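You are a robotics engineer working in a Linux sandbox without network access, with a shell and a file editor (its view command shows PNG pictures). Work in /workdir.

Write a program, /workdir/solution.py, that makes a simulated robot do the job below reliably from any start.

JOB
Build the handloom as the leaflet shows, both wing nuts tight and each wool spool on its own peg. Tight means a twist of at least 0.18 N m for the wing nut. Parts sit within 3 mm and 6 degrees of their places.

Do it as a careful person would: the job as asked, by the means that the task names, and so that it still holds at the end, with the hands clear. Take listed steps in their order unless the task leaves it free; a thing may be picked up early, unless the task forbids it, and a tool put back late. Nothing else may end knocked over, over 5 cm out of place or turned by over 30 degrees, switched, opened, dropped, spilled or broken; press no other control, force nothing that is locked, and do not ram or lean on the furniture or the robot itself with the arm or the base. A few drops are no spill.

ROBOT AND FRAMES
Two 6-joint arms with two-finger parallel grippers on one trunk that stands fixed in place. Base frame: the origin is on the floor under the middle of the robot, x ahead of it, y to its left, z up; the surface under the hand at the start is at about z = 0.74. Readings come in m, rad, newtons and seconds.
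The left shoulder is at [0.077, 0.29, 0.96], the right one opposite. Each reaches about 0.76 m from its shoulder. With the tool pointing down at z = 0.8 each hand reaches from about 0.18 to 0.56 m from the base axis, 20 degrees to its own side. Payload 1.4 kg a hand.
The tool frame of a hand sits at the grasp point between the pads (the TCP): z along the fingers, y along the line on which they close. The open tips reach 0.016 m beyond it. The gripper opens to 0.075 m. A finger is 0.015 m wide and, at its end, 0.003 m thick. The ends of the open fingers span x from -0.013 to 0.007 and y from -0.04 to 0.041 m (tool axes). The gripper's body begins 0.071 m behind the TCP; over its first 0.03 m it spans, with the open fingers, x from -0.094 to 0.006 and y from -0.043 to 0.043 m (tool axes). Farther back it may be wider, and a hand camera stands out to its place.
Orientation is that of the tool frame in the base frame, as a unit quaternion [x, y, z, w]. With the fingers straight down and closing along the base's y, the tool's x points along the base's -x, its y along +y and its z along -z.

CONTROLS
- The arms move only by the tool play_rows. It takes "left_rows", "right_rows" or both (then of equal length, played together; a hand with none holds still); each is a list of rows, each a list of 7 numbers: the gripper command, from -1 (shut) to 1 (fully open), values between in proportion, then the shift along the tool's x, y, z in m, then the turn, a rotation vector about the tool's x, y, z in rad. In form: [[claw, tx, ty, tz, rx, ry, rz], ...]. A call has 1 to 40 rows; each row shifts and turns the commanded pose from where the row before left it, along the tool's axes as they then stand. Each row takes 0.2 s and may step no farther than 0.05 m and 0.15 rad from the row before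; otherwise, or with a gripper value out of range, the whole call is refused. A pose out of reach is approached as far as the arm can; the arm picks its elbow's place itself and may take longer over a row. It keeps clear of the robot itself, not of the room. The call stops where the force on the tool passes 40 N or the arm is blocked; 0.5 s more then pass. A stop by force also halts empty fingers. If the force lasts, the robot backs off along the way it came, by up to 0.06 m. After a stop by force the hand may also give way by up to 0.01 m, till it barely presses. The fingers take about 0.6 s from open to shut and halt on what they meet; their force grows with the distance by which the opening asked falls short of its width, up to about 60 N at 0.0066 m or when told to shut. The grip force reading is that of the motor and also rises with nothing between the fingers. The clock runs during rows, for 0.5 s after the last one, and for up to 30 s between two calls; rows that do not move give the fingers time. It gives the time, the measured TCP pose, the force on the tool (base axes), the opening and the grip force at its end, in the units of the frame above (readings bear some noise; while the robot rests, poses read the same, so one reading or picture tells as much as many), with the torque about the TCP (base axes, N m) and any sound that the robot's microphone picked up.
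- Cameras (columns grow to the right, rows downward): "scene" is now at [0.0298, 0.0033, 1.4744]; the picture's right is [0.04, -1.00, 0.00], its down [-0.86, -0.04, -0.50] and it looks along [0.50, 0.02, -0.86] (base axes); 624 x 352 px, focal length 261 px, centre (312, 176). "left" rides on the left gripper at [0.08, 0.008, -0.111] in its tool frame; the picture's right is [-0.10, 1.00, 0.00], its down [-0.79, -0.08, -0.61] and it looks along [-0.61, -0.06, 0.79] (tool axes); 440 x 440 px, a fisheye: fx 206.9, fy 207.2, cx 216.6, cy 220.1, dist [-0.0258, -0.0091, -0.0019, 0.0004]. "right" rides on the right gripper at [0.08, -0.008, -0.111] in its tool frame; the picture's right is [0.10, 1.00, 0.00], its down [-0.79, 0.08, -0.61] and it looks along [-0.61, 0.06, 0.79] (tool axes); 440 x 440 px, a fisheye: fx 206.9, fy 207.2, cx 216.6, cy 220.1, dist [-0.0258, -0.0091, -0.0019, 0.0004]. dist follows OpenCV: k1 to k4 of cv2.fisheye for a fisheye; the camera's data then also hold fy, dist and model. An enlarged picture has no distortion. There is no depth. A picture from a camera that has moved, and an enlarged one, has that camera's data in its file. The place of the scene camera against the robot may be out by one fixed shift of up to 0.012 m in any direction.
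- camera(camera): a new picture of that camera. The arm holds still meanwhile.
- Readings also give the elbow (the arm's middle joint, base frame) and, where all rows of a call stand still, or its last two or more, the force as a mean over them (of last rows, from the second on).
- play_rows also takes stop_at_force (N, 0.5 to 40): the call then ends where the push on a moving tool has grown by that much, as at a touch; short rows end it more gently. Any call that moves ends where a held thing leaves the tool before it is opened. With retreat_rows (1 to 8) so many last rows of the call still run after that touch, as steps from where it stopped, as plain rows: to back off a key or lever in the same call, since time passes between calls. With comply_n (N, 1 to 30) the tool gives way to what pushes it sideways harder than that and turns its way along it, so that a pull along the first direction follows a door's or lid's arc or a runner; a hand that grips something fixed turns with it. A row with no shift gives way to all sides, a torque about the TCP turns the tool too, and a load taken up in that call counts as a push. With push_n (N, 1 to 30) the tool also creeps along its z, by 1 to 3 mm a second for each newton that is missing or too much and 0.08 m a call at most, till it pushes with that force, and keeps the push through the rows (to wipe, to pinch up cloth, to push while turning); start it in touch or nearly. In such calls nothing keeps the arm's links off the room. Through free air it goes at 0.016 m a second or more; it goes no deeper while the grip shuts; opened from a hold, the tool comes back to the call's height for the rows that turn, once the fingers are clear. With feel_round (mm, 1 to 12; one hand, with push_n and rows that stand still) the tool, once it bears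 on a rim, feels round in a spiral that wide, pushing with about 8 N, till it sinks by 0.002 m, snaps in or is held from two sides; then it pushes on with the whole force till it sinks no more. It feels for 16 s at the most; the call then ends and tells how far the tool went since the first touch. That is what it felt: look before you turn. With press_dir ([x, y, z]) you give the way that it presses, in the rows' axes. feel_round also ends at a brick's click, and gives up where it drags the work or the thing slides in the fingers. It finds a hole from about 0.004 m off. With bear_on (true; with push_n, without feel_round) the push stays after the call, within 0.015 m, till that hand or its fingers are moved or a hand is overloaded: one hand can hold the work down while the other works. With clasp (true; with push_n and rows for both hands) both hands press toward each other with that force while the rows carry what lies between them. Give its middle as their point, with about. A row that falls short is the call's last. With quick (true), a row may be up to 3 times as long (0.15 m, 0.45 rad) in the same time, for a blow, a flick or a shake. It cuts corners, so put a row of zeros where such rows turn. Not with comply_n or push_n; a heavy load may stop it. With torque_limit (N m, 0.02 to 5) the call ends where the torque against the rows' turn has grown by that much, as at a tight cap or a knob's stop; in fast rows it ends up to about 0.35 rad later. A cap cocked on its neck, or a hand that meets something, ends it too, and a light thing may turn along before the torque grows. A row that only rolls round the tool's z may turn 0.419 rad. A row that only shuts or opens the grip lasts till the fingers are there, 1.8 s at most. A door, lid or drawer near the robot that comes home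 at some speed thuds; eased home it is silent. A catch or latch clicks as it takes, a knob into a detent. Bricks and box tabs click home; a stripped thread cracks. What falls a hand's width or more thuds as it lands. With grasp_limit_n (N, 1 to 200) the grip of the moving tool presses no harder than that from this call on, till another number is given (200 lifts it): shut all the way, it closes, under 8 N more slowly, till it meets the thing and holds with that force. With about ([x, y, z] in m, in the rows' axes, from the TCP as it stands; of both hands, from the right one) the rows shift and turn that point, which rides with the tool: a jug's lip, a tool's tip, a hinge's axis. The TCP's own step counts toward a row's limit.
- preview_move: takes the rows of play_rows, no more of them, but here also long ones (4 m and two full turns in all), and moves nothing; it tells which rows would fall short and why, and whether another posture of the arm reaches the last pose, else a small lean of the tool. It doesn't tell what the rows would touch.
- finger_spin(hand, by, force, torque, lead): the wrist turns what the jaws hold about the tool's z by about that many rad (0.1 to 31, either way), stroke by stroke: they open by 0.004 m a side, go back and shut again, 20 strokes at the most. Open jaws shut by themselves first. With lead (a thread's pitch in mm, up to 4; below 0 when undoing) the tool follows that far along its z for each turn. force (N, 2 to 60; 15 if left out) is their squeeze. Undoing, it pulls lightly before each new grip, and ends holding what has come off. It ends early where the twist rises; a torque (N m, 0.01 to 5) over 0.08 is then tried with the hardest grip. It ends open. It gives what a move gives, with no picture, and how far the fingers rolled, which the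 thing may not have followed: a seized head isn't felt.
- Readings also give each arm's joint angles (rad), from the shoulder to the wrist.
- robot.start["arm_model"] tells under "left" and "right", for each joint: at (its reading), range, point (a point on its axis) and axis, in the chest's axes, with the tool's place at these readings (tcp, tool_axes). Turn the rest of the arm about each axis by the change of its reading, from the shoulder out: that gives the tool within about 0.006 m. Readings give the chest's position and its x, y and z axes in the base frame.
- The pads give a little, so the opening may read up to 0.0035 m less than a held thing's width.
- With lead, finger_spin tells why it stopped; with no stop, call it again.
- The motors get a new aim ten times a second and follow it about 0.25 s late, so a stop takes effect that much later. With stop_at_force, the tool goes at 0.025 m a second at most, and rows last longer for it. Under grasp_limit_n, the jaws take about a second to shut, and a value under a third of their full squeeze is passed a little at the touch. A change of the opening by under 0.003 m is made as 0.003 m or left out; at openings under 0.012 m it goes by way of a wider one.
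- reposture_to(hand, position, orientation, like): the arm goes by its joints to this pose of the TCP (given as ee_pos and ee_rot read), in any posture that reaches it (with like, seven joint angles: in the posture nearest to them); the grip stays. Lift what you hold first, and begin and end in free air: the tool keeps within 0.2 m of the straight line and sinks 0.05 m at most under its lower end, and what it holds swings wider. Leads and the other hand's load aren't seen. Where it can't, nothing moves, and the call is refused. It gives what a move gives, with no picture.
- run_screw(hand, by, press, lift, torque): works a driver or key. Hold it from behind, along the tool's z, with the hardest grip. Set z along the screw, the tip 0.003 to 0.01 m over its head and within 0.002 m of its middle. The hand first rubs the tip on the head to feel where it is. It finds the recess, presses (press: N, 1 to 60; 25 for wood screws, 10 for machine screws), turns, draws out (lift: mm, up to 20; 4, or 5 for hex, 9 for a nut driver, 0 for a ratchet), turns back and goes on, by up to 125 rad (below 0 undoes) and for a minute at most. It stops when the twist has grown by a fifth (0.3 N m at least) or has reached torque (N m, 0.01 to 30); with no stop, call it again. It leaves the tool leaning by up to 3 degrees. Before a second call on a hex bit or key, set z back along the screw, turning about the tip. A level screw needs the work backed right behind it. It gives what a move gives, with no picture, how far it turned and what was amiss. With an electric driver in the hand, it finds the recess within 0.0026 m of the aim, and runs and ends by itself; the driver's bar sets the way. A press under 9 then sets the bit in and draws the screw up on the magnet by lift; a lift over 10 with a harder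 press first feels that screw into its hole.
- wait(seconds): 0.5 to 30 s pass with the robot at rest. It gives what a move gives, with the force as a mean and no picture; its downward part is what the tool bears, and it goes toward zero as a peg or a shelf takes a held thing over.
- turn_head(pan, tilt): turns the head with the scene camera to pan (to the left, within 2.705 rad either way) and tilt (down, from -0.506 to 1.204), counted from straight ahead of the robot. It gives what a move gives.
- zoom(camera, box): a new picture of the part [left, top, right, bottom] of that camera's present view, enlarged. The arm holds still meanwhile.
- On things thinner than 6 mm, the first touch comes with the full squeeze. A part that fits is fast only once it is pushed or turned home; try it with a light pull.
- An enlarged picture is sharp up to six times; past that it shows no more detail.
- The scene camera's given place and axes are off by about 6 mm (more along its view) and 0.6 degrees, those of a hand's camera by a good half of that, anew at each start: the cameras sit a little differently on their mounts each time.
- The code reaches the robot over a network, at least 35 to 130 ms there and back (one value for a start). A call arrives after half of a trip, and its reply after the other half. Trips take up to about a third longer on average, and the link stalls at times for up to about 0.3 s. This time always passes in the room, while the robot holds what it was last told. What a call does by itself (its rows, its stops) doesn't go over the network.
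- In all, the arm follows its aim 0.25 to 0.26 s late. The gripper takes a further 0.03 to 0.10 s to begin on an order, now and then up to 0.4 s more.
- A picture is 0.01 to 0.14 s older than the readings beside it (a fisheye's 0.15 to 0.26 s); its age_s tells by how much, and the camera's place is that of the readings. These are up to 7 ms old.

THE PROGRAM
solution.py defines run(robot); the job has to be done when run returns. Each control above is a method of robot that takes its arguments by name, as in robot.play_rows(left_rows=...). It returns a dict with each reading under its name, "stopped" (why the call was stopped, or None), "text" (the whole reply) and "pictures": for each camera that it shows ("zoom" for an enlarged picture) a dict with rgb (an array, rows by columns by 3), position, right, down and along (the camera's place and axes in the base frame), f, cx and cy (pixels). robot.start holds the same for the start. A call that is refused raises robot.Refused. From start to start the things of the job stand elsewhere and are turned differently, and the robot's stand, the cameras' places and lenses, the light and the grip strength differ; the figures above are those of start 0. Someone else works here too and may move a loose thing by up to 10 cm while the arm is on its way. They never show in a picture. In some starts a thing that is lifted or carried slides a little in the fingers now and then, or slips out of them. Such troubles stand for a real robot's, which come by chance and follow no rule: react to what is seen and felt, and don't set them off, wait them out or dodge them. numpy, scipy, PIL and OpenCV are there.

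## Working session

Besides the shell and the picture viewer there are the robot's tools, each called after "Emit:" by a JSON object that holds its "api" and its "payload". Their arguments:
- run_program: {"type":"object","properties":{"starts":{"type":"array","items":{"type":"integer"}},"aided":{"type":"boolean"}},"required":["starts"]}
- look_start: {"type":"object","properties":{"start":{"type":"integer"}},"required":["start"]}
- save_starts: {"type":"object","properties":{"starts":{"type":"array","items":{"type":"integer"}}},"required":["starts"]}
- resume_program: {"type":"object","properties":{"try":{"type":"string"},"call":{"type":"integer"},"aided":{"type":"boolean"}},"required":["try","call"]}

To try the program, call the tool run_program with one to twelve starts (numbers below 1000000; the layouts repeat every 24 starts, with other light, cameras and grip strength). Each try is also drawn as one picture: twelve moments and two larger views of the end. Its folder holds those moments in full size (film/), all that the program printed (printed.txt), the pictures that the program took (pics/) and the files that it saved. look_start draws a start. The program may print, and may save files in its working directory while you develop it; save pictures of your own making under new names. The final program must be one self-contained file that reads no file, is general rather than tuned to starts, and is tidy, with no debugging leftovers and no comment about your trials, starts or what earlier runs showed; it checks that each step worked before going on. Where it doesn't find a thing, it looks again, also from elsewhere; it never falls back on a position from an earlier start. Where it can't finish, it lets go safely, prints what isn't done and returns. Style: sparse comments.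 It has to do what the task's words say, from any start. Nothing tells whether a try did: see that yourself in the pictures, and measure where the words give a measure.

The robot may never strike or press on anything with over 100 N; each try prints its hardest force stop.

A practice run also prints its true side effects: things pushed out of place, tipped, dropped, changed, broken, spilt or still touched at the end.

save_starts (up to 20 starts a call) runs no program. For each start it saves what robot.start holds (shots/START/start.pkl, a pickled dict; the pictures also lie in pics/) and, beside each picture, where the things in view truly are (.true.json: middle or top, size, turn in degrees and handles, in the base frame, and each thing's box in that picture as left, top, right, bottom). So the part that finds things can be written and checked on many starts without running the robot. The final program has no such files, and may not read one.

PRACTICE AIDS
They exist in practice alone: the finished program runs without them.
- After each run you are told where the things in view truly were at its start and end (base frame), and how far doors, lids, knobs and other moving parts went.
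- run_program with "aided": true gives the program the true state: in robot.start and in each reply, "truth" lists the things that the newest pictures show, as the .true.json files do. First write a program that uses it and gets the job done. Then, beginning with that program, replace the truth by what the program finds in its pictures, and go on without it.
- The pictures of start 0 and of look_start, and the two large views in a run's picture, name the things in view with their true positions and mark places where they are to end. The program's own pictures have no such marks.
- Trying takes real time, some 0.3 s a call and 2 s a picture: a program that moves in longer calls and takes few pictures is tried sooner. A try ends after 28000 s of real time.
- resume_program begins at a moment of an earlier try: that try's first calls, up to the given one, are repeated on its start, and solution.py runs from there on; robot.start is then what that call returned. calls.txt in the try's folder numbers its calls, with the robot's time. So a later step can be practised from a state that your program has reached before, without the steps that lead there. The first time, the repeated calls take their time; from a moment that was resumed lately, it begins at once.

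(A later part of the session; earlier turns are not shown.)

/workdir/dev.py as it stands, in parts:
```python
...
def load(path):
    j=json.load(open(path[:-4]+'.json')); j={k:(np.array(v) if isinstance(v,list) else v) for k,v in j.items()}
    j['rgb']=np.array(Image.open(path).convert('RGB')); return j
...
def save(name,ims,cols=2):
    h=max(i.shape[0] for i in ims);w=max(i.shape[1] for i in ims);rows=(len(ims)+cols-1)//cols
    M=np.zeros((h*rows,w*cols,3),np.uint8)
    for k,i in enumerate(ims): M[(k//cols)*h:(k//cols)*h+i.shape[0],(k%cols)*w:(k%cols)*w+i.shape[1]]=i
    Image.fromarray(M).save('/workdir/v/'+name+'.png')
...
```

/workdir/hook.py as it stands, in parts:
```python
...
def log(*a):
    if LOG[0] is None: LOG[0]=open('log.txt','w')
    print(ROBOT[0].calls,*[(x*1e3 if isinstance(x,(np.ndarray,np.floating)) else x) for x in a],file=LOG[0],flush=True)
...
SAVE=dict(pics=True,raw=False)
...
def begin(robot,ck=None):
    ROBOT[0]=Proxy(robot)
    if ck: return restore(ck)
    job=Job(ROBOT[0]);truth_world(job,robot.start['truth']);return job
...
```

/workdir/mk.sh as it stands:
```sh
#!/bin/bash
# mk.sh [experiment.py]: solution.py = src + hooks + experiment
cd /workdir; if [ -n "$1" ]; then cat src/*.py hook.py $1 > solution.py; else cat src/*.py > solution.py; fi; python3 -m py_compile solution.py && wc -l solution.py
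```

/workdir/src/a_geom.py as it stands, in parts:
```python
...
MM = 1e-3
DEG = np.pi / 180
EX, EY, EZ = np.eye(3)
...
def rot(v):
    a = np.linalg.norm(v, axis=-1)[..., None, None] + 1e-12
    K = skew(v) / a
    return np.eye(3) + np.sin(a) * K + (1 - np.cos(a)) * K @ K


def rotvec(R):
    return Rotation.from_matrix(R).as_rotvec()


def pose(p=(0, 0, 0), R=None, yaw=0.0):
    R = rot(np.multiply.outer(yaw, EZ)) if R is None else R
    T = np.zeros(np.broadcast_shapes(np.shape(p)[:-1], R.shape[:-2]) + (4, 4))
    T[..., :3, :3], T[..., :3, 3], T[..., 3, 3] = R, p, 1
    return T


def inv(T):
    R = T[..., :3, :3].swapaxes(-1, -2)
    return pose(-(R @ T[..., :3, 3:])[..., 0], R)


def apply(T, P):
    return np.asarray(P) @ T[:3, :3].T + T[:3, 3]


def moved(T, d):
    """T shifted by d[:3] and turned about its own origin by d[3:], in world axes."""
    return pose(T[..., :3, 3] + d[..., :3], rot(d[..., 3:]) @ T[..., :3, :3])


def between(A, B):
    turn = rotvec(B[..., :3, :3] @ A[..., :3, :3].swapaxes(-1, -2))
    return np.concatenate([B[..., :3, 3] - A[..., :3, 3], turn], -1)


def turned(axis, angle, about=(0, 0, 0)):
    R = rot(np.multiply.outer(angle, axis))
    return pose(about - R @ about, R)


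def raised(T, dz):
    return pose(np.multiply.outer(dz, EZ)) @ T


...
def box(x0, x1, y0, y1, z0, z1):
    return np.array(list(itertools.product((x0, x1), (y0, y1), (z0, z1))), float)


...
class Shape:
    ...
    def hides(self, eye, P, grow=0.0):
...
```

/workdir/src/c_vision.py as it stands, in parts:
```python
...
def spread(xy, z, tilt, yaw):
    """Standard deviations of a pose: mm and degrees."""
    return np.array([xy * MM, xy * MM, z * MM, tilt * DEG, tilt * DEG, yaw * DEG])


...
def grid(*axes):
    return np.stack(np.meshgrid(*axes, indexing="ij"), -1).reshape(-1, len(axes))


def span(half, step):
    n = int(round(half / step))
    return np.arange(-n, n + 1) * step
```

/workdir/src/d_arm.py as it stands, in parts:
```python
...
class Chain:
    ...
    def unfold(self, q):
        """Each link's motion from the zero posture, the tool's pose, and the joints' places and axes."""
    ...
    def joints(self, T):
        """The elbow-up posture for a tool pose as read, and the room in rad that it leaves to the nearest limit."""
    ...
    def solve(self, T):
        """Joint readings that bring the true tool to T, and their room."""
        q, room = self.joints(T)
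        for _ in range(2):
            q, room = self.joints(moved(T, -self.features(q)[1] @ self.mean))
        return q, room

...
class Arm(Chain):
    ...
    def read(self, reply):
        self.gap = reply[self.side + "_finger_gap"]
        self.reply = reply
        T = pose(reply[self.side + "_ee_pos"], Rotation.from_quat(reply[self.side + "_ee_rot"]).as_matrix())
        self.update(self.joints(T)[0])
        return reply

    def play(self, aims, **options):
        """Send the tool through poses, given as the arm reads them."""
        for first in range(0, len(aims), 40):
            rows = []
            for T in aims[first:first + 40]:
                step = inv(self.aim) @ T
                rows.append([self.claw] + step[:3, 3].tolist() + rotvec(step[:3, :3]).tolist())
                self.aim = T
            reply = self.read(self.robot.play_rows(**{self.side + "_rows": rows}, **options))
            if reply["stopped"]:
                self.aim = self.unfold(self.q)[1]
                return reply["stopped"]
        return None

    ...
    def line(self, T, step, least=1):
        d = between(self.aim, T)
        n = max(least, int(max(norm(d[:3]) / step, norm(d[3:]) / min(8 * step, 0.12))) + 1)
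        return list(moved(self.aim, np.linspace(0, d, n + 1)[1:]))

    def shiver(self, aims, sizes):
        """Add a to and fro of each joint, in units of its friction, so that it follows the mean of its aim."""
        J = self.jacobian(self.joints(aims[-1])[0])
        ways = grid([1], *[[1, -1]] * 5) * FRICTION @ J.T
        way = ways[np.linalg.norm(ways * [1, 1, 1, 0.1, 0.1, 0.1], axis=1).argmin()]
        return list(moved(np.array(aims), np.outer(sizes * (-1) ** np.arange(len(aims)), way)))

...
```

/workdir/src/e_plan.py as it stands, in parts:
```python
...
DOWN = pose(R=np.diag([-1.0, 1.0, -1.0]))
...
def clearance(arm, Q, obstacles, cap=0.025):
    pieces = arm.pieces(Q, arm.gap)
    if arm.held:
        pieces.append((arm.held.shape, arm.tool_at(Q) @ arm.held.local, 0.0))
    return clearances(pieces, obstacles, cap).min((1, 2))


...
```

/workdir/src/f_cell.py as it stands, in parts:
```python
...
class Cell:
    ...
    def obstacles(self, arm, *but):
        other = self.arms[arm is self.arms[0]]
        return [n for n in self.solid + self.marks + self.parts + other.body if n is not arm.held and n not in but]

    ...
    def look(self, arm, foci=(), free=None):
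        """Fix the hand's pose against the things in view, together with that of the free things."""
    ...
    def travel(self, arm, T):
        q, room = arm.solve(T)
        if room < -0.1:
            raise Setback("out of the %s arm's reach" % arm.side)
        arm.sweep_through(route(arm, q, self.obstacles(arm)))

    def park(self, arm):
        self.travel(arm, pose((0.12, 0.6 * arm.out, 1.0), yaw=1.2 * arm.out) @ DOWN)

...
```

```bash
cd /workdir; ./py - <<'EOF'
import pickle,numpy as np
np.set_printoptions(precision=1,suppress=True,linewidth=170)
o=pickle.load(open('runs/016_start0/out.pkl','rb'))
L=[x for x in o if x[0]=='loop']
for x in L[:41:1]: print('%.2f'%x[1],(x[2]-x[3])*1e3,(x[3]-L[0][3])*1e3)
for tag,n in(('creep',range(4)),('down',(1,2,3))):
    for it in n:
        E=np.array([x[4] for x in o if x[0]==tag and x[1]==it]);Q=np.array([x[3]-x[2] for x in o if x[0]==tag and x[1]==it])
        print(tag,it,'rms',np.sqrt((E**2).mean(0))*1e3,'max',abs(E).max(0)*1e3,'q rms',np.sqrt((Q**2).mean(0))*1e3)
EOF
```

```text
0.00 [ 6.1 10.1  3.8 -9.2  1.3  8.1] [0. 0. 0. 0. 0. 0.]
0.25 [ 4.8  9.3  5.7 -4.5  1.9  9.4] [ 3.   3.8  1.4 -1.7  1.4  0.9]
0.50 [6.3 9.7 3.8 0.2 6.  6.4] [ 3.3  6.3  6.4 -3.3 -0.7  6.2]
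0.75 [ 5.8  9.9  5.6 -0.2  5.9  9.1] [5.6 9.2 7.9 0.1 1.4 5.7]
1.00 [5.6 9.8 5.3 4.4 7.9 4.5] [ 7.5 12.2 11.5 -1.5  1.5 12.6]
1.25 [ 5.8 10.3  4.8  5.3  9.9  7.8] [ 9.1 14.7 15.3  0.6  1.4 11.5]
1.50 [ 6.6  3.2  7.3 -0.6  7.6 11. ] [10.  24.9 16.   9.5  5.7 10.7]
1.75 [5.8 5.2 6.9 2.9 5.8 5.8] [12.6 25.9 19.6  9.   9.6 18.1]
2.00 [ 7.5  8.3  7.6  3.6 10.6  7.1] [12.6 25.7 22.2 11.3  6.7 19. ]
1.75 [6.2 5.1 3.9 1.2 8.6 5.3] [12.2 26.  22.6 10.7  6.7 18.6]
1.50 [ 3.1  2.3  0.8 -1.5  4.8  3.2] [13.5 25.7 22.5 10.4  8.5 18.5]
1.25 [ 2.  -1.3 -0.8 -5.8  2.9  1.6] [12.8 26.4 20.8 11.6  8.4 17.8]
1.00 [ 1.7 -3.8 -4.6 -2.7  0.3 -0. ] [11.4 25.8 21.4  5.6  9.  17.2]
0.75 [-0.4 -6.4 -6.5 -5.4 -1.3 -2.9] [11.7 25.4 20.   5.2  8.7 17.8]
0.50 [-1.4 -7.8 -8.9  3.9 -4.5 -6.5] [11.  23.9 19.2 -7.1  9.8 19.1]
0.25 [  0.4 -13.4  -2.2  -3.5  -3.1  -7.4] [ 7.5 26.4  9.2 -2.6  6.5 17.7]
0.00 [ -0.2 -14.5  -1.6  -5.   -4.9  -3.8] [ 6.3 24.6  5.3 -4.2  6.2 11.9]
-0.25 [ -2.7 -16.2  -5.   -6.9  -8.   -2.7] [ 7.  23.3  5.6 -5.3  7.3  8.6]
-0.50 [ -2.2 -16.5  -1.   -8.9  -5.   -3.4] [ 4.8 20.6 -1.7 -6.2  2.3  7. ]
-0.75 [ -3.1 -14.7  -1.7  -9.5  -4.9  -6.4] [ 3.9 15.7 -4.3 -8.6  0.2  7.8]
-1.00 [ -1.4 -12.8  -2.6  -9.1  -3.3  -2.9] [  0.5  10.8  -6.6 -12.   -3.4   2. ]
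-1.25 [ -3.7 -15.6  -0.8 -10.8  -5.8  -5.2] [  1.   10.6 -11.6 -13.3  -2.9   2. ]
-1.50 [ -4.7 -16.4   5.8 -10.1  -5.7  -5. ] [  0.3   8.4 -21.5 -17.1  -4.9  -0.4]
-1.75 [ -6.7 -17.4   2.6 -10.2  -8.9  -9.5] [  0.5   6.4 -21.6 -19.9  -3.8   1.9]
-2.00 [ -4.5 -16.1   0.2 -12.8  -5.8  -3.6] [ -3.4   2.2 -22.4 -20.4  -8.9  -6.3]
-1.75 [ -2.6 -12.8   2.3  -5.5  -0.7  -0.7] [ -3.5   1.8 -21.3 -24.7 -12.   -6.9]
-1.50 [-0.7 -9.7  3.1 -2.   1.   2.1] [ -3.7   1.8 -18.8 -25.1 -11.6  -7.5]
-1.25 [-1.4 -8.   6.9 -1.7  1.6  2.6] [ -1.3   3.  -19.3 -22.5 -10.3  -5.7]
-1.00 [-0.1 -3.5  6.9 -3.3  4.2  5.3] [ -0.8   1.5 -16.2 -17.9 -10.9  -6.2]
-0.75 [-0.1  0.7  2.5  5.2  5.1  3.3] [  0.9   0.4  -8.4 -23.4  -9.8  -1.9]
-0.50 [0.6 1.  6.  3.4 2.6 3.2] [  2.    3.1  -8.8 -18.5  -5.3   0.5]
-0.25 [2.7 3.6 4.2 6.2 3.3 4. ] [  1.6   3.5  -3.7 -18.3  -3.9   1.9]
0.00 [3.5 6.8 6.6 7.6 4.6 7.1] [  2.6   3.3  -2.9 -16.8  -3.3   1.1]
0.25 [2.8 7.3 4.4 6.8 5.7 8.7] [  5.    5.7   2.6 -13.   -2.4   1.6]
0.50 [2.2 6.  2.2 2.3 6.4 2.7] [ 7.4 10.   8.1 -5.5 -1.1  9.9]
0.75 [3.4 7.2 3.2 3.1 9.1 5.3] [ 7.9 11.9 10.3 -3.3 -1.7  9.5]
1.00 [ 4.   9.5  5.1  6.5 10.5  6.7] [ 9.1 12.6 11.7 -3.7 -1.2 10.4]
1.25 [-0.   8.4  4.9  6.   4.1 -0.1] [14.8 16.7 15.1 -0.1  7.2 19.5]
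1.50 [0.9 8.2 6.7 7.  6.7 3.6] [15.7 19.8 16.6  1.8  6.6 18. ]
1.75 [2.  4.8 7.3 5.2 5.7 6. ] [16.4 26.2 19.2  6.6  9.6 17.9]
2.00 [ 3.8  6.9 10.9  7.5  9.   1.2] [16.3 27.2 18.8  7.3  8.4 24.9]
creep 0 rms [1.5 1.3 1.8 5.1 5.3 3.4] max [ 4.2  3.3  5.4 15.5 12.1  9.8] q rms [3.5 4.7 7.1 6.5 3.7 4.4]
creep 1 rms [1.5 1.  2.2 4.2 5.4 3.5] max [ 5.1  3.6  9.2 12.9 18.7  9.5] q rms [2.1 3.4 6.2 3.9 2.4 2.9]
creep 2 rms [1.1 0.9 1.4 3.5 5.4 3.2] max [ 2.3  3.8  2.8  8.1 11.5  7.6] q rms [2.3 4.3 4.2 4.9 2.1 3.2]
creep 3 rms [1.1 1.  1.2 3.1 3.6 2.8] max [2.5 2.4 3.2 7.4 9.7 6. ] q rms [2.1 3.2 4.2 3.5 2.5 2. ]
down 1 rms [1.3 0.7 1.4 2.8 4.8 3.6] max [ 2.4  1.4  2.4  5.2 10.2  9.1] q rms [1.8 3.6 6.7 6.7 3.2 3.4]
down 2 rms [1.1 1.  1.3 3.9 5.4 2.6] max [1.9 3.3 2.7 8.1 8.2 5.2] q rms [2.1 3.3 4.  5.8 2.3 2. ]
down 3 rms [0.9 0.7 1.3 2.5 3.9 1.5] max [1.7 1.4 2.8 4.4 7.1 2.9] q rms [1.2 2.6 5.5 5.9 2.1 1.7]
```

```bash
cd /workdir; ./py - <<'EOF'
import pickle,numpy as np
np.set_printoptions(precision=1,suppress=True,linewidth=170)
o=pickle.load(open('runs/016_start0/out.pkl','rb'))
L=[x for x in o if x[0]=='loop']
J=[0,1,3,4,5,6]
D=np.array([np.array(x[4])[J]-x[3] for x in L]);print('read-joints minus my q: mean',D.mean(0)*1e3,'sd',D.std(0)*1e3)
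for x in L[82:123:1]: print('%5.2f'%x[1],(x[2]-np.array(x[4])[J])*1e3,(np.array(x[4])-L[82][4])[J]*1e3)
EOF
```

```text
read-joints minus my q: mean [-0.3  0.5 -0.6  0.3  0.1 -0.4] sd [0.7 1.  1.2 1.3 1.1 1.1]
 0.00 [-4.6 12.   3.6  6.9 -5.2 -2.6] [0. 0. 0. 0. 0. 0.]
 0.25 [-2.9  8.   4.9  2.9 -3.2 -0.4] [0. 7. 2. 7. 0. 0.]
 0.50 [-3.1 11.   7.1 -0.1 -3.2 -0.1] [ 2.  7.  3. 13.  2.  2.]
 0.75 [-1.4 14.   6.4  2.9 -1.2  2.1] [ 2.  7.  7. 13.  2.  2.]
 1.00 [ 2.4 16.   0.6  5.9  0.8  4.4] [ 0.  8. 16. 13.  2.  2.]
 1.25 [ 2.1 12.   3.9  5.9  2.8  6.6] [ 2. 15. 16. 16.  2.  2.]
 1.50 [ 1.9 11.   4.1  1.9  4.8  6.9] [ 4. 19. 19. 23.  2.  4.]
 1.75 [ 2.6 13.   5.4  4.9  3.8  9.1] [ 5. 20. 21. 23.  5.  4.]
 2.00 [2.4 5.  6.6 0.9 1.8 9.4] [ 7. 31. 23. 30.  9.  6.]
 1.75 [ 3.6  2.   3.4 -0.1  1.8  7.1] [ 4. 31. 23. 28.  7.  6.]
 1.50 [ 1.9 -1.   0.1 -3.1 -0.2  4.9] [ 4. 31. 23. 28.  7.  6.]
 1.25 [ 0.1 -4.  -3.1 -6.1 -2.2  2.6] [ 4. 31. 23. 28.  7.  6.]
 1.00 [ 0.4 -7.  -4.4 -8.1 -4.2  0.4] [ 2. 31. 21. 27.  7.  6.]
 0.75 [  2.6 -10.   -5.6  -9.1  -3.2   2.1] [-2. 31. 19. 25.  4.  2.]
 0.50 [ 0.9 -8.  -8.9 -8.1 -5.2 -0.1] [-2. 26. 19. 21.  4.  2.]
 0.25 [  2.1 -11.   -7.1  -8.1  -3.2   0.6] [-5. 26. 14. 18.  0. -1.]
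 0.00 [ -1.6 -10.   -8.4  -7.1  -5.2  -2.6] [-3. 22. 12. 14.  0.  0.]
-0.25 [-1.4 -8.  -9.6 -9.1 -4.2 -3.9] [-5. 17. 10. 13. -3. -1.]
-0.50 [ -1.1 -13.   -4.9  -8.1  -4.2  -6.1] [-7. 19.  2.  9. -5. -1.]
-0.75 [ -1.9 -12.   -6.1  -6.1  -8.2  -4.4] [-8. 15.  0.  4. -3. -5.]
-1.00 [ -3.6 -10.   -4.4  -4.1  -6.2  -5.6] [-8. 10. -5. -1. -7. -6.]
-1.25 [  0.6 -13.   -0.6  -5.1  -3.2  -3.9] [-14.  10. -12.  -3. -12. -10.]
-1.50 [ 1.9 -9.  -1.9 -8.1 -3.2 -4.1] [-17.   3. -14.  -3. -14. -12.]
-1.75 [ -1.9 -12.   -2.1 -11.1  -5.2  -6.4] [-15.   3. -17.  -3. -14. -12.]
-2.00 [  0.4 -12.   -3.4 -10.1  -4.2  -1.6] [-19.   0. -19.  -7. -17. -19.]
-1.75 [ 2.1 -9.  -0.1 -7.1 -2.2  0.6] [-19.   0. -19.  -7. -17. -19.]
-1.50 [ 3.9 -7.   3.1 -4.1 -0.2  2.9] [-19.   1. -19.  -7. -17. -19.]
-1.25 [ 5.6 -4.   4.4 -1.1  1.8  5.1] [-19.   1. -17.  -7. -17. -19.]
-1.00 [ 5.4 -1.   7.6 -0.1  3.8  7.4] [-17.   1. -17.  -5. -17. -19.]
-0.75 [ 4.1  2.  10.9  0.9  2.8  9.6] [-14.   1. -17.  -3. -14. -19.]
-0.50 [ 6.9  3.  11.1  0.9  4.8  9.9] [-15.   3. -14.   0. -14. -17.]
-0.25 [ 7.6  6.   9.4  3.9  4.8 10.1] [-14.   3.  -9.   0. -12. -15.]
 0.00 [5.4 9.  1.6 4.9 3.8 5.4] [-10.   3.   2.   2.  -9.  -8.]
 0.25 [9.1 8.  4.9 2.9 5.8 7.6] [-12.   7.   2.   7.  -9.  -8.]
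 0.50 [ 5.9 10.   5.1  1.9  1.8  6.9] [-7.  8.  5. 11. -3. -5.]
 0.75 [7.6 9.  6.4 2.9 5.8 9.1] [-7. 12.  7. 13. -5. -5.]
 1.00 [ 5.4 12.   6.6  5.9  4.8  9.4] [-3. 12. 10. 13. -2. -3.]
 1.25 [6.1 8.  2.9 5.9 4.8 9.6] [-2. 19. 17. 16.  0. -1.]
 1.50 [ 3.9 10.   6.1  8.9  2.8  4.9] [ 2. 20. 17. 16.  4.  6.]
 1.75 [3.6 9.  2.4 9.9 1.8 6.1] [ 4. 24. 24. 18.  7.  7.]
 2.00 [5.4 5.  5.6 5.9 1.8 8.4] [ 4. 31. 24. 25.  9.  7.]
```

```bash
cd /workdir; cat >> hook.py <<'EOF'
def park0(job):
    for arm in job.arms:
        arm.read(job.robot.reposture_to(hand=arm.side,position=[0.12,0.6*arm.out,1.0],orientation=[-arm.out*np.sin(0.6),np.cos(0.6),0,0]))
        arm.aim=pose((0.12,0.6*arm.out,1.0),yaw=1.2*arm.out)@DOWN
EOF
cat > x/e3.py <<'EOF'
@guarded
def run(robot):
    job=begin(robot);park0(job);arm=job.arms[1];rng=np.random.default_rng(1);out=[]
    def rec(tag,G): out.append((tag,between(G,arm.unfold(arm.q)[1]),arm.joints(G)[0]-arm.q))
    for k,(p,yaw,lean) in enumerate((((0.37,-0.09,0.93),90,20),((0.45,0.0,0.9),30,40))):
        T=pose(p,yaw=yaw*DEG)@turned(EY,-lean*DEG)@DOWN
        job.travel(arm,T);T=arm.aim
        for i in range(5): arm.play([T]*3);rec((k,'zeros'),T)
        for step in (0.0005,0.003):
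            for i in range(8):
                arm.play(arm.line(raised(T,0.015),0.01)*2);arm.play(arm.line(T,step)+[T]);rec((k,'down',step),T)
        for amp,end,n in ((2.2,0.6,8),(2.2,0.6,16),(2.2,0.3,36),(3,0.6,24),(1.5,0.5,16)):
            for i in range(8):
                G=moved(T,rng.normal(0,1,6)*spread(3,3,0.5,0.5))
                arm.play(arm.shiver([G]*n,np.linspace(amp,end,n))+[G]*2);rec((k,'dither',amp,end,n),G)
    pickle.dump(out,open('out.pkl','wb'))
EOF
./mk.sh x/e3.py; cat > /tmp/r.py <<'EOF'
import pickle,numpy as np,sys
np.set_printoptions(precision=1,suppress=True,linewidth=170)
o=pickle.load(open(sys.argv[1]+'/out.pkl','rb'))
for tag in dict.fromkeys(x[0] for x in o):
    E=np.array([x[1] for x in o if x[0]==tag])*1e3;Q=np.array([x[2] for x in o if x[0]==tag])*1e3
    print(tag,'mean',E.mean(0),'sd',E.std(0),'q sd',Q.std(0))
EOF
```

```text
1222 solution.py
```

Emit:
{"api": "run_program", "payload": {"starts": [0]}}

```text
start 0: the program ran to its end; ended at 0 s after 0 calls; force stops 0; side effects: none; picture: runs/017_start0/film.png
truly, at the start (base frame, m): loom post middle [0.454, -0.19, 0.846], turned -90.0 degrees; forked bracket middle [0.488, 0.186, 0.756], turned -136.0 degrees; loom post middle [0.526, -0.19, 0.846], turned -90.0 degrees; forked bracket middle [0.446, 0.342, 0.756], turned 96.0 degrees; thick lower beam middle [0.528, 0.01, 0.765], turned -90.0 degrees; heddle rod middle [0.405, -0.309, 0.761], turned 0.0 degrees; dark top beam middle [0.458, 0.01, 0.762], turned -90.0 degrees; red wool spool middle [0.417, 0.285, 0.771], turned -95.0 degrees; blue wool spool middle [0.287, 0.35, 0.771], turned 112.0 degrees; cream wool spool middle [0.527, 0.345, 0.771], turned -80.0 degrees; orange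 wool spool middle [0.316, 0.278, 0.771], turned 155.0 degrees; wing nut middle [0.269, -0.184, 0.756], turned 97.0 degrees; wing nut middle [0.337, -0.199, 0.756], turned -147.0 degrees; loom base middle [0.33, 0.01, 0.774], turned -90.0 degrees; blue tray middle [0.405, 0.01, 0.753], turned -90.0 degrees; loom leaflet middle [0.71, 0.019, 0.873], turned -91.0 degrees
truly, at the end (base frame, m): loom post middle [0.454, -0.19, 0.846], turned -90.0 degrees; forked bracket middle [0.488, 0.186, 0.756], turned -136.0 degrees; loom post middle [0.526, -0.19, 0.846], turned -90.0 degrees; forked bracket middle [0.446, 0.342, 0.756], turned 96.0 degrees; thick lower beam middle [0.528, 0.01, 0.765], turned -90.0 degrees; heddle rod middle [0.405, -0.309, 0.761], turned 0.0 degrees; dark top beam middle [0.458, 0.01, 0.762], turned -90.0 degrees; red wool spool middle [0.417, 0.285, 0.771], turned -95.0 degrees; blue wool spool middle [0.287, 0.35, 0.771], turned 112.0 degrees; cream wool spool middle [0.527, 0.345, 0.771], turned -80.0 degrees; orange wool spool middle [0.316, 0.278, 0.771], turned 155.0 degrees; wing nut middle [0.269, -0.184, 0.756], turned 97.0 degrees; wing nut middle [0.337, -0.199, 0.756], turned -147.0 degrees; loom base middle [0.33, 0.01, 0.774], turned -90.0 degrees; blue tray middle [0.405, 0.01, 0.753], turned -90.0 degrees; loom leaflet middle [0.71, 0.019, 0.873], turned -91.0 degrees
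EXC KeyError('truth')
```

Emit:
{"api": "run_program", "payload": {"starts": [0], "aided": true}}

```text
start 0: the program ran to its end; ended at 611 s after 158 calls; force stops 0; side effects: none; picture: runs/018_start0/film.png
truly, at the start (base frame, m): loom post middle [0.454, -0.19, 0.846], turned -90.0 degrees; forked bracket middle [0.488, 0.186, 0.756], turned -136.0 degrees; loom post middle [0.526, -0.19, 0.846], turned -90.0 degrees; forked bracket middle [0.446, 0.342, 0.756], turned 96.0 degrees; thick lower beam middle [0.528, 0.01, 0.765], turned -90.0 degrees; heddle rod middle [0.405, -0.309, 0.761], turned 0.0 degrees; dark top beam middle [0.458, 0.01, 0.762], turned -90.0 degrees; red wool spool middle [0.417, 0.285, 0.771], turned -95.0 degrees; blue wool spool middle [0.287, 0.35, 0.771], turned 112.0 degrees; cream wool spool middle [0.527, 0.345, 0.771], turned -80.0 degrees; orange wool spool middle [0.316, 0.278, 0.771], turned 155.0 degrees; wing nut middle [0.269, -0.184, 0.756], turned 97.0 degrees; wing nut middle [0.337, -0.199, 0.756], turned -147.0 degrees; loom base middle [0.33, 0.01, 0.774], turned -90.0 degrees; blue tray middle [0.405, 0.01, 0.753], turned -90.0 degrees; loom leaflet middle [0.71, 0.019, 0.873], turned -91.0 degrees
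truly, at the end (base frame, m): loom post middle [0.454, -0.19, 0.846], turned -90.0 degrees; forked bracket middle [0.488, 0.186, 0.756], turned -136.0 degrees; loom post middle [0.526, -0.19, 0.846], turned -90.0 degrees; forked bracket middle [0.446, 0.342, 0.756], turned 96.0 degrees; thick lower beam middle [0.528, 0.01, 0.765], turned -90.0 degrees; heddle rod middle [0.405, -0.309, 0.761], turned 0.0 degrees; dark top beam middle [0.458, 0.01, 0.762], turned -90.0 degrees; red wool spool middle [0.417, 0.285, 0.771], turned -95.0 degrees; blue wool spool middle [0.287, 0.35, 0.771], turned 112.0 degrees; cream wool spool middle [0.527, 0.345, 0.771], turned -80.0 degrees; orange wool spool middle [0.316, 0.278, 0.771], turned 155.0 degrees; wing nut middle [0.269, -0.184, 0.756], turned 97.0 degrees; wing nut middle [0.337, -0.199, 0.756], turned -147.0 degrees; blue tray middle [0.405, 0.01, 0.753], turned -90.0 degrees; loom base middle [0.33, 0.01, 0.774], turned -90.0 degrees; loom leaflet middle [0.71, 0.019, 0.873], turned -91.0 degrees
```

```bash
cd /workdir; ./py /tmp/r.py runs/018_start0
```

```text
(0, 'zeros') mean [-0.  -4.6  1.5 -3.7  1.1  1.6] sd [0.  0.1 0.  0.  0.  0. ] q sd [0.2 0.2 0.2 0.  0.  0.2]
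(0, 'down', 0.0005) mean [-0.  -1.8 -3.9  1.4 -6.3  3. ] sd [0.6 0.9 4.1 1.2 1.9 1.3] q sd [ 1.5  0.7 16.4 15.8  0.8  0.5]
(0, 'down', 0.003) mean [-0.6 -3.7 -9.5  0.3 -3.9 -0.2] sd [0.6 0.9 0.6 2.  2.8 1.3] q sd [1.5 0.8 2.4 2.4 0.8 0.5]
(0, 'dither', 2.2, 0.6, 8) mean [ -0.5  -5.4 -14.   -0.9   1.4   0.9] sd [0.6 0.4 1.  2.8 3.7 1.9] q sd [1.3 4.4 3.2 2.8 1.1 2.7]
(0, 'dither', 2.2, 0.6, 16) mean [ -1.3  -5.8 -14.2  -2.7   3.4  -0.8] sd [0.8 0.5 0.8 1.7 2.  2.4] q sd [1.1 1.8 3.2 3.7 1.  2.5]
(0, 'dither', 2.2, 0.3, 36) mean [ -1.6  -6.2 -14.5  -4.1   2.6   0. ] sd [0.6 0.6 0.8 2.3 2.5 3.3] q sd [1.9 2.1 2.1 2.  2.3 3.1]
(0, 'dither', 3, 0.6, 24) mean [ -0.2  -6.8 -14.6  -4.3   2.7  -4.2] sd [0.7 0.4 1.  1.  3.1 2.2] q sd [1.3 2.7 3.2 3.3 1.3 3. ]
(0, 'dither', 1.5, 0.5, 16) mean [ -0.7  -6.5 -14.6  -4.    4.1  -2.5] sd [0.6 0.5 1.2 3.8 3.  2. ] q sd [0.9 2.2 3.1 3.1 2.5 1.8]
(1, 'zeros') mean [ -1.   -8.8 -11.7  -7.4   6.7   6.5] sd [0.  0.1 0.1 0.  0.  0. ] q sd [0.2 0.3 0.8 0.6 0.1 0.1]
(1, 'down', 0.0005) mean [ 4.4 -3.9 -8.4  2.7 -5.3  4.7] sd [1.6 1.1 1.4 0.9 1.1 0.8] q sd [0.8 8.3 7.6 2.3 0.8 0.8]
(1, 'down', 0.003) mean [  6.9  -1.8 -10.3   3.1  -5.6   4.5] sd [0.5 0.3 0.6 1.2 1.1 0.4] q sd [0.8 0.9 2.7 2.4 0.9 0.7]
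(1, 'dither', 2.2, 0.6, 8) mean [  5.8  -3.7 -19.5  -3.7   3.8  -0.6] sd [0.8 0.6 0.9 2.3 3.  1.7] q sd [1.  2.4 3.2 4.3 1.7 2.5]
(1, 'dither', 2.2, 0.6, 16) mean [  6.1  -2.9 -19.2  -3.    2.2  -2.6] sd [0.5 0.8 1.  1.5 1.8 1.8] q sd [1.8 2.4 3.3 3.1 2.  2.8]
(1, 'dither', 2.2, 0.3, 36) mean [  5.5  -3.3 -19.8  -3.2   3.7  -1.4] sd [0.9 0.6 1.5 3.  2.3 0.7] q sd [1.4 1.6 5.1 3.3 2.  0.8]
(1, 'dither', 3, 0.6, 24) mean [  5.5  -3.5 -20.5  -6.7   5.9  -1.2] sd [0.5 0.5 1.  1.6 2.2 1.5] q sd [1.4 2.9 4.1 3.7 2.1 1.4]
(1, 'dither', 1.5, 0.5, 16) mean [  6.   -3.6 -19.9  -2.9   3.7  -1.5] sd [0.7 0.4 2.9 4.2 4.3 1.3] q sd [1.  6.  2.8 3.2 1.3 1.6]
```

```bash
cd /workdir; ./py - <<'EOF'
import pickle,numpy as np,sys
np.set_printoptions(precision=1,suppress=True,linewidth=170)
o=pickle.load(open('runs/018_start0/out.pkl','rb'))
for x in o:
    if x[0][1]=='down': print(x[0],x[1]*1e3,x[2]*1e3)
EOF
python3 - <<'EOF'
p='/workdir/src/d_arm.py';s=open(p).read()
s=s.replace('''                rows.append([self.claw] + step[:3, 3].tolist() + rotvec(step[:3, :3]).tolist())
                self.aim = T
''','''                shift, turn = step[:3, 3].round(4), rotvec(step[:3, :3]).round(3)
                rows.append([self.claw] + shift.tolist() + turn.tolist())
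                self.aim = self.aim @ pose(shift, rot(turn))
''')
open(p,'w').write(s)
EOF
./mk.sh x/e3.py
```

```text
(0, 'down', 0.0005) [ 0.6 -1.3  1.9  1.9 -4.9  3.4] [ 3.5  5.6 -0.1 -2.4  0.4  7.3]
(0, 'down', 0.0005) [ 0.5 -1.   0.7  0.8 -6.6  4.6] [ 1.8  5.3 -4.5  3.1 -1.5  7.1]
(0, 'down', 0.0005) [-0.2 -1.  -1.5  0.8 -6.6  4.6] [  0.8   6.4 -14.8  12.6  -1.7   6.1]
(0, 'down', 0.0005) [ 0.5 -0.9 -2.4  3.6 -9.3  4.1] [  2.    6.8 -19.4  20.5  -0.7   6.6]
(0, 'down', 0.0005) [ 0.3 -1.9 -4.5  1.9 -7.7  2.9] [  3.8   6.1 -26.7  25.9  -1.1   7.4]
(0, 'down', 0.0005) [-0.2 -2.3 -6.8  2.2 -7.5  1.6] [  4.1   7.1 -37.3  35.8  -1.    6.2]
(0, 'down', 0.0005) [-0.7 -3.2 -8.6  0.5 -3.   0.9] [  5.9   5.  -41.4  37.1   0.2   7.2]
(0, 'down', 0.0005) [ -1.1  -3.  -10.3  -0.6  -4.7   2. ] [  4.    5.4 -48.7  44.9  -1.8   6.8]
(0, 'down', 0.003) [-0.5 -2.4 -9.5  2.2 -7.5  1.6] [  3.9   6.4 -47.2  46.5  -1.    6. ]
(0, 'down', 0.003) [-0.1 -3.  -8.8  2.2 -7.5  1.6] [  5.9   6.7 -44.7  43.2  -0.6   8.1]
(0, 'down', 0.003) [-0.5 -3.1 -9.4  1.9 -4.4  0.7] [  6.2   5.4 -45.2  42.6   0.6   7.1]
(0, 'down', 0.003) [-0.2 -2.9 -9.   1.9 -4.4  0.7] [  6.1   4.3 -42.2  40.6   0.6   7.1]
(0, 'down', 0.003) [ 0.2 -3.7 -9.2  0.8 -5.6 -1. ] [  7.8   4.9 -43.7  41.8  -0.9   7.5]
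(0, 'down', 0.003) [ -1.3  -4.6 -10.1  -2.3   0.2  -1.4] [  8.    5.  -46.9  38.5  -0.5   7.1]
(0, 'down', 0.003) [-0.9 -4.8 -9.5 -2.3 -2.5 -1.9] [  8.3   6.7 -46.9  39.1  -2.    7.2]
(0, 'down', 0.003) [ -1.5  -4.9 -10.8  -2.3   0.2  -1.4] [  8.4   5.7 -50.6  41.4  -0.4   7.5]
(1, 'down', 0.0005) [ 2.4 -5.8 -6.6  3.1 -5.5  4.6] [ 14.9   1.2 -33.3  39.7  11.7  15.6]
(1, 'down', 0.0005) [ 2.2 -5.1 -8.4  1.9 -3.8  6.6] [ 13.6  -3.4 -33.1  42.2  12.3  16.1]
(1, 'down', 0.0005) [ 3.3 -4.7 -6.8  3.1 -5.5  4.6] [ 14.1  -4.  -26.4  38.   11.2  15. ]
(1, 'down', 0.0005) [ 3.9 -3.8 -7.4  3.1 -5.5  4.6] [ 13.3  -8.4 -22.2  38.2  10.7  14.4]
(1, 'down', 0.0005) [ 4.9 -3.7 -8.2  3.1 -5.5  4.6] [ 14.6 -12.6 -19.5  39.7  11.5  15.4]
(1, 'down', 0.0005) [  5.   -3.1 -10.9   0.6  -3.5   3.6] [ 13.2 -19.8 -18.5  42.8   9.4  14. ]
(1, 'down', 0.0005) [ 6.2 -2.5 -9.   3.1 -5.5  4.6] [ 14.2 -19.9 -11.8  39.4  11.3  15.2]
(1, 'down', 0.0005) [  7.1  -2.7 -10.    3.6  -7.3   4.4] [ 15.6 -22.4 -13.3  45.2  11.5  16.6]
(1, 'down', 0.003) [ 7.2 -1.4 -9.8  5.4 -6.8  5.1] [ 14.1 -24.8  -9.1  43.9  12.3  14.8]
(1, 'down', 0.003) [  6.2  -2.1 -11.    3.1  -5.5   4.6] [ 13.5 -23.6 -14.8  46.   10.8  14.6]
(1, 'down', 0.003) [  6.   -2.1 -11.1   0.6  -3.5   3.6] [ 12.8 -25.  -11.4  40.9   9.2  13.7]
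(1, 'down', 0.003) [  7.2  -2.  -10.    3.6  -7.3   4.4] [ 14.5 -24.2 -10.5  44.2  10.8  15.7]
(1, 'down', 0.003) [  6.8  -1.4 -10.8   3.1  -5.5   4.6] [ 13.1 -26.5  -9.5  43.6  10.5  14.3]
(1, 'down', 0.003) [ 7.5 -1.9 -9.8  3.1 -5.5  4.6] [ 15.  -26.   -6.1  39.7  11.8  15.8]
(1, 'down', 0.003) [  6.8  -1.5 -10.4   3.1  -5.5   4.6] [ 13.3 -25.7  -9.   42.3  10.7  14.4]
(1, 'down', 0.003) [ 7.3 -1.9 -9.3  3.1 -5.5  4.6] [ 14.7 -24.7  -5.9  38.2  11.6  15.5]
1223 solution.py
```

Emit:
{"api": "run_program", "payload": {"starts": [0], "aided": true}}

```text
start 0: the program ran to its end; ended at 605 s after 158 calls; force stops 0; side effects: none; picture: runs/019_start0/film.png
truly, at the start (base frame, m): loom post middle [0.454, -0.19, 0.846], turned -90.0 degrees; forked bracket middle [0.488, 0.186, 0.756], turned -136.0 degrees; loom post middle [0.526, -0.19, 0.846], turned -90.0 degrees; forked bracket middle [0.446, 0.342, 0.756], turned 96.0 degrees; thick lower beam middle [0.528, 0.01, 0.765], turned -90.0 degrees; heddle rod middle [0.405, -0.309, 0.761], turned 0.0 degrees; dark top beam middle [0.458, 0.01, 0.762], turned -90.0 degrees; red wool spool middle [0.417, 0.285, 0.771], turned -95.0 degrees; blue wool spool middle [0.287, 0.35, 0.771], turned 112.0 degrees; cream wool spool middle [0.527, 0.345, 0.771], turned -80.0 degrees; orange wool spool middle [0.316, 0.278, 0.771], turned 155.0 degrees; wing nut middle [0.269, -0.184, 0.756], turned 97.0 degrees; wing nut middle [0.337, -0.199, 0.756], turned -147.0 degrees; loom base middle [0.33, 0.01, 0.774], turned -90.0 degrees; blue tray middle [0.405, 0.01, 0.753], turned -90.0 degrees; loom leaflet middle [0.71, 0.019, 0.873], turned -91.0 degrees
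truly, at the end (base frame, m): loom post middle [0.454, -0.19, 0.846], turned -90.0 degrees; forked bracket middle [0.488, 0.186, 0.756], turned -136.0 degrees; loom post middle [0.526, -0.19, 0.846], turned -90.0 degrees; forked bracket middle [0.446, 0.342, 0.756], turned 96.0 degrees; thick lower beam middle [0.528, 0.01, 0.765], turned -90.0 degrees; heddle rod middle [0.405, -0.309, 0.761], turned 0.0 degrees; dark top beam middle [0.458, 0.01, 0.762], turned -90.0 degrees; red wool spool middle [0.417, 0.285, 0.771], turned -95.0 degrees; blue wool spool middle [0.287, 0.35, 0.771], turned 112.0 degrees; cream wool spool middle [0.527, 0.345, 0.771], turned -80.0 degrees; orange wool spool middle [0.316, 0.278, 0.771], turned 155.0 degrees; wing nut middle [0.269, -0.184, 0.756], turned 97.0 degrees; wing nut middle [0.337, -0.199, 0.756], turned -147.0 degrees; blue tray middle [0.405, 0.01, 0.753], turned -90.0 degrees; loom base middle [0.33, 0.01, 0.774], turned -90.0 degrees; loom leaflet middle [0.71, 0.019, 0.873], turned -91.0 degrees
```

```bash
cd /workdir; ./py /tmp/r.py runs/019_start0
```

```text
(0, 'zeros') mean [ 1.4 -2.7  3.5  0.7 -9.   2.1] sd [0.1 0.2 0.  0.6 0.4 1.2] q sd [0.6 0.7 1.  1.1 0.2 0.7]
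(0, 'down', 0.0005) mean [ 0.3 -1.   3.9  0.1 -7.4  2.6] sd [0.7 0.5 0.8 1.4 2.1 0.9] q sd [1.3 0.8 3.4 2.3 0.7 1.1]
(0, 'down', 0.003) mean [ 0.2 -0.1  4.   1.4 -7.2  2.8] sd [0.2 0.5 0.5 0.9 1.1 0.8] q sd [0.8 0.7 2.1 1.8 0.6 0.8]
(0, 'dither', 2.2, 0.6, 8) mean [-0.2 -0.2 -1.8 -2.6  2.8  0.7] sd [0.3 0.3 0.9 2.2 3.  2.1] q sd [1.1 2.9 2.  2.7 1.7 2.4]
(0, 'dither', 2.2, 0.6, 16) mean [-0.5 -0.4 -1.4 -1.8  6.1 -0.8] sd [0.5 0.5 0.6 2.2 2.3 2.9] q sd [1.2 1.8 2.7 4.2 2.2 3.5]
(0, 'dither', 2.2, 0.3, 36) mean [-0.6 -0.3 -1.1 -1.7  5.3  0.3] sd [0.4 0.4 0.7 1.8 2.4 2.3] q sd [1.2 2.2 2.2 2.  1.5 1.9]
(0, 'dither', 3, 0.6, 24) mean [-0.7 -0.4 -1.7 -1.7  6.2  2.6] sd [0.7 0.7 0.8 2.6 3.2 1.7] q sd [1.1 2.  2.4 3.5 1.4 1.9]
(0, 'dither', 1.5, 0.5, 16) mean [-0.9 -0.5 -1.1 -2.8  5.6  2. ] sd [0.9 0.4 1.  2.2 3.8 2.7] q sd [1.1 3.5 3.2 1.7 1.7 3. ]
(1, 'zeros') mean [ 1.3 -0.4  6.4  5.5 -0.6 11.9] sd [0.1 0.  0.1 0.  0.  0. ] q sd [0.2 0.1 0.4 0.5 0.1 0.1]
(1, 'down', 0.0005) mean [ 0.3  0.3  5.1  3.1 -2.2  7.7] sd [0.4 0.3 0.8 0.6 0.8 1. ] q sd [1.  0.4 2.5 2.2 1.  1.1]
(1, 'down', 0.003) mean [-0.1  1.   5.3  4.  -3.6  7.9] sd [0.5 0.3 0.9 1.4 1.8 1.1] q sd [0.6 0.7 3.5 3.7 0.7 0.6]
(1, 'dither', 2.2, 0.6, 8) mean [-0.6 -0.5 -2.  -2.1  4.9  2. ] sd [0.9 0.7 1.4 2.5 2.8 1.7] q sd [0.7 2.2 3.9 2.2 1.3 1.8]
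(1, 'dither', 2.2, 0.6, 16) mean [-0.5 -0.1 -1.8  0.2  4.1  3.3] sd [0.6 0.9 1.1 2.4 2.3 1.6] q sd [1.7 2.4 4.2 4.2 2.  2.2]
(1, 'dither', 2.2, 0.3, 36) mean [-1.1 -0.1 -1.8 -1.6  6.6  3.7] sd [0.6 0.6 0.9 2.6 2.2 1.6] q sd [1.1 1.2 3.7 4.1 1.6 1.6]
(1, 'dither', 3, 0.6, 24) mean [-1.  -0.2 -2.2 -2.8  9.1  4.3] sd [0.7 0.5 1.1 2.3 2.8 2.1] q sd [1.2 2.5 4.1 3.6 2.3 1.7]
(1, 'dither', 1.5, 0.5, 16) mean [-0.5 -0.4 -1.8 -3.8  9.1  4.2] sd [0.6 0.6 2.7 3.5 3.8 1.8] q sd [0.4 4.4 3.5 2.8 0.8 2.1]
```

```bash
cd /workdir; python3 - <<'EOF'
p='/workdir/src/f_cell.py';s=open(p).read()
s=s.replace('''    def park(self, arm):''','''    def lookouts(self, arm, target, distance, *see_through):
        """Free tool poses from which the hand's camera has a clear view of a point, and the lines of sight."""
        yaw, lean = grid(span(150, 15), np.arange(-10, 66, 15)).T * DEG
        R = pose(yaw=yaw) @ turned(EY, -lean) @ DOWN
        sight = R[:, :3, :3] @ [-0.2, 0, 0.98]
        T = pose(target - distance * sight) @ R @ pose(-arm.eye.local[:3, 3])
        Q, room = arm.solve(T)
        keep = np.flatnonzero(room > 0.05)
        if len(keep):
            keep = keep[clearance(arm, Q[keep], self.obstacles(arm)) > 0.02]
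        for node in self.obstacles(arm, *see_through):
            back = inv(node.T)
            keep = keep[~node.shape.hides(apply(back, target), apply(back, target - distance * sight[keep]))]
        return T[keep], sight[keep]

    def park(self, arm):''')
open(p,'w').write(s)
EOF
cat > x/e4.py <<'EOF'
@guarded
def run(robot):
    job=begin(robot,'/workdir/runs/015_start0/ck93.pkl');SAVE['raw']=True;park0(job)
    P={};[P.setdefault(p.kind,[]).append(p) for p in job.parts];b=job.base
    seated=[p for p in P['post'] if p.slot][0];other=[p for p in P['post'] if not p.slot][0]
    targets=[(0,seated,(0,0,25),24),(0,seated,(0,0,104),20),(0,seated,(0,0,180),24),(0,P['bracket'][0],(-17,0,10),32),(0,P['spool'][3],(0,0,30),28),
      (0,P['lower beam'][0],(0,100,15),28),(0,P['top beam'][0],(0,100,10),28),(0,b,(-47,99,40),20),
      (1,b,(40,-100,24),18),(1,P['nut'][0],(0,0,10),22),(1,P['nut'][1],(0,0,10),22),(1,P['rod'][0],(0,110,0),22),(1,other,(0,0,25),30),(1,other,(0,0,180),24)]
    last=0
    for a,node,p,half in targets:
        if a!=last: job.park(job.arms[last]);last=a
        arm=job.arms[a];t=apply(node.T,np.array(p)*MM);T,sight=job.lookouts(arm,t,0.19,node)
        log('target',node.name,p,len(T))
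        if not len(T): continue
        picks=[int(sight[:,2].argmax())]
        while len(picks)<min(5,len(T)): picks.append(int((sight@sight[picks].T).max(1).argmin()))
        for i in picks:
            try:
                job.travel(arm,T[i]);job.look(arm,[t+box(-half,half,-half,half,-half,half)*MM*0.7]);log('SHOT',node.name,p,sight[i])
            except Setback as e: log('setback',e)
EOF
./mk.sh x/e4.py
```

```text
1242 solution.py
```

Emit:
{"api": "resume_program", "payload": {"try": "015_start0", "call": 93, "aided": true}}

```text
start 0: the program ran to its end; ended at 535 s after 213 calls; force stops 0; side effects: none; picture: runs/020_start0/film.png
truly, at the start (base frame, m): loom post middle [0.454, -0.19, 0.846], turned -90.0 degrees; forked bracket middle [0.488, 0.186, 0.756], turned -136.0 degrees; loom post middle [0.526, -0.19, 0.846], turned -90.0 degrees; forked bracket middle [0.446, 0.342, 0.756], turned 96.0 degrees; thick lower beam middle [0.528, 0.01, 0.765], turned -90.0 degrees; heddle rod middle [0.405, -0.309, 0.761], turned 0.0 degrees; dark top beam middle [0.458, 0.01, 0.762], turned -90.0 degrees; red wool spool middle [0.417, 0.285, 0.771], turned -95.0 degrees; blue wool spool middle [0.287, 0.35, 0.771], turned 112.0 degrees; cream wool spool middle [0.527, 0.345, 0.771], turned -80.0 degrees; orange wool spool middle [0.316, 0.278, 0.771], turned 155.0 degrees; wing nut middle [0.269, -0.184, 0.756], turned 97.0 degrees; wing nut middle [0.337, -0.199, 0.756], turned -147.0 degrees; loom base middle [0.33, 0.01, 0.774], turned -90.0 degrees; blue tray middle [0.405, 0.01, 0.753], turned -90.0 degrees; loom leaflet middle [0.71, 0.019, 0.873], turned -91.0 degrees
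truly, at the end (base frame, m): loom post middle [0.454, -0.19, 0.846], turned -90.0 degrees; forked bracket middle [0.488, 0.186, 0.756], turned -136.0 degrees; loom post middle [0.37, 0.11, 0.851], turned 0.0 degrees; forked bracket middle [0.446, 0.342, 0.756], turned 96.0 degrees; thick lower beam middle [0.528, 0.01, 0.765], turned -90.0 degrees; heddle rod middle [0.405, -0.309, 0.761], turned 0.0 degrees; dark top beam middle [0.458, 0.01, 0.762], turned -90.0 degrees; red wool spool middle [0.417, 0.285, 0.771], turned -95.0 degrees; blue wool spool middle [0.287, 0.35, 0.771], turned 112.0 degrees; cream wool spool middle [0.527, 0.345, 0.771], turned -80.0 degrees; orange wool spool middle [0.316, 0.278, 0.771], turned 155.0 degrees; wing nut middle [0.269, -0.184, 0.756], turned 97.0 degrees; wing nut middle [0.337, -0.199, 0.756], turned -147.0 degrees; blue tray middle [0.405, 0.01, 0.753], turned -90.0 degrees; loom base middle [0.33, 0.01, 0.774], turned -90.0 degrees; loom leaflet middle [0.71, 0.019, 0.873], turned -91.0 degrees
```

```bash
cd /workdir; grep -E "target|setback|Trace|Error" runs/020_start0/log.txt | cut -c1-100; grep -c SHOT runs/020_start0/log.txt; cat > crop.py <<'EOF'
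import sys
from PIL import Image
# crop.py out cols size files... : right-most panel of overlays
fs=sys.argv[4:];cols=int(sys.argv[2]);s=int(sys.argv[3]);M=Image.new('RGB',(s*cols,s*((len(fs)+cols-1)//cols)))
for k,f in enumerate(fs):
    i=Image.open(f);i=i.crop((660,0,1320,660)).resize((s,s),Image.LANCZOS);M.paste(i,(k%cols*s,k//cols*s))
M.save(sys.argv[1])
EOF
./py crop.py v/a.png 4 440 $(ls runs/020_start0/o/*.jpg | head -12)
```

```text
95 target loom post (0, 0, 25) 15
110 target loom post (0, 0, 104) 10
125 target loom post (0, 0, 180) 41
140 target forked bracket (-17, 0, 10) 50
155 target orange spool (0, 0, 30) 44
170 target thick lower beam (0, 100, 15) 34
185 target dark top beam (0, 100, 10) 29
200 target base (-47, 99, 40) 21
216 target base (40, -100, 24) 48
231 target wing nut (0, 0, 10) 29
246 target wing nut (0, 0, 10) 38
261 target heddle rod (0, 110, 0) 42
276 target loom post (0, 0, 25) 5
291 target loom post (0, 0, 180) 40
70
```

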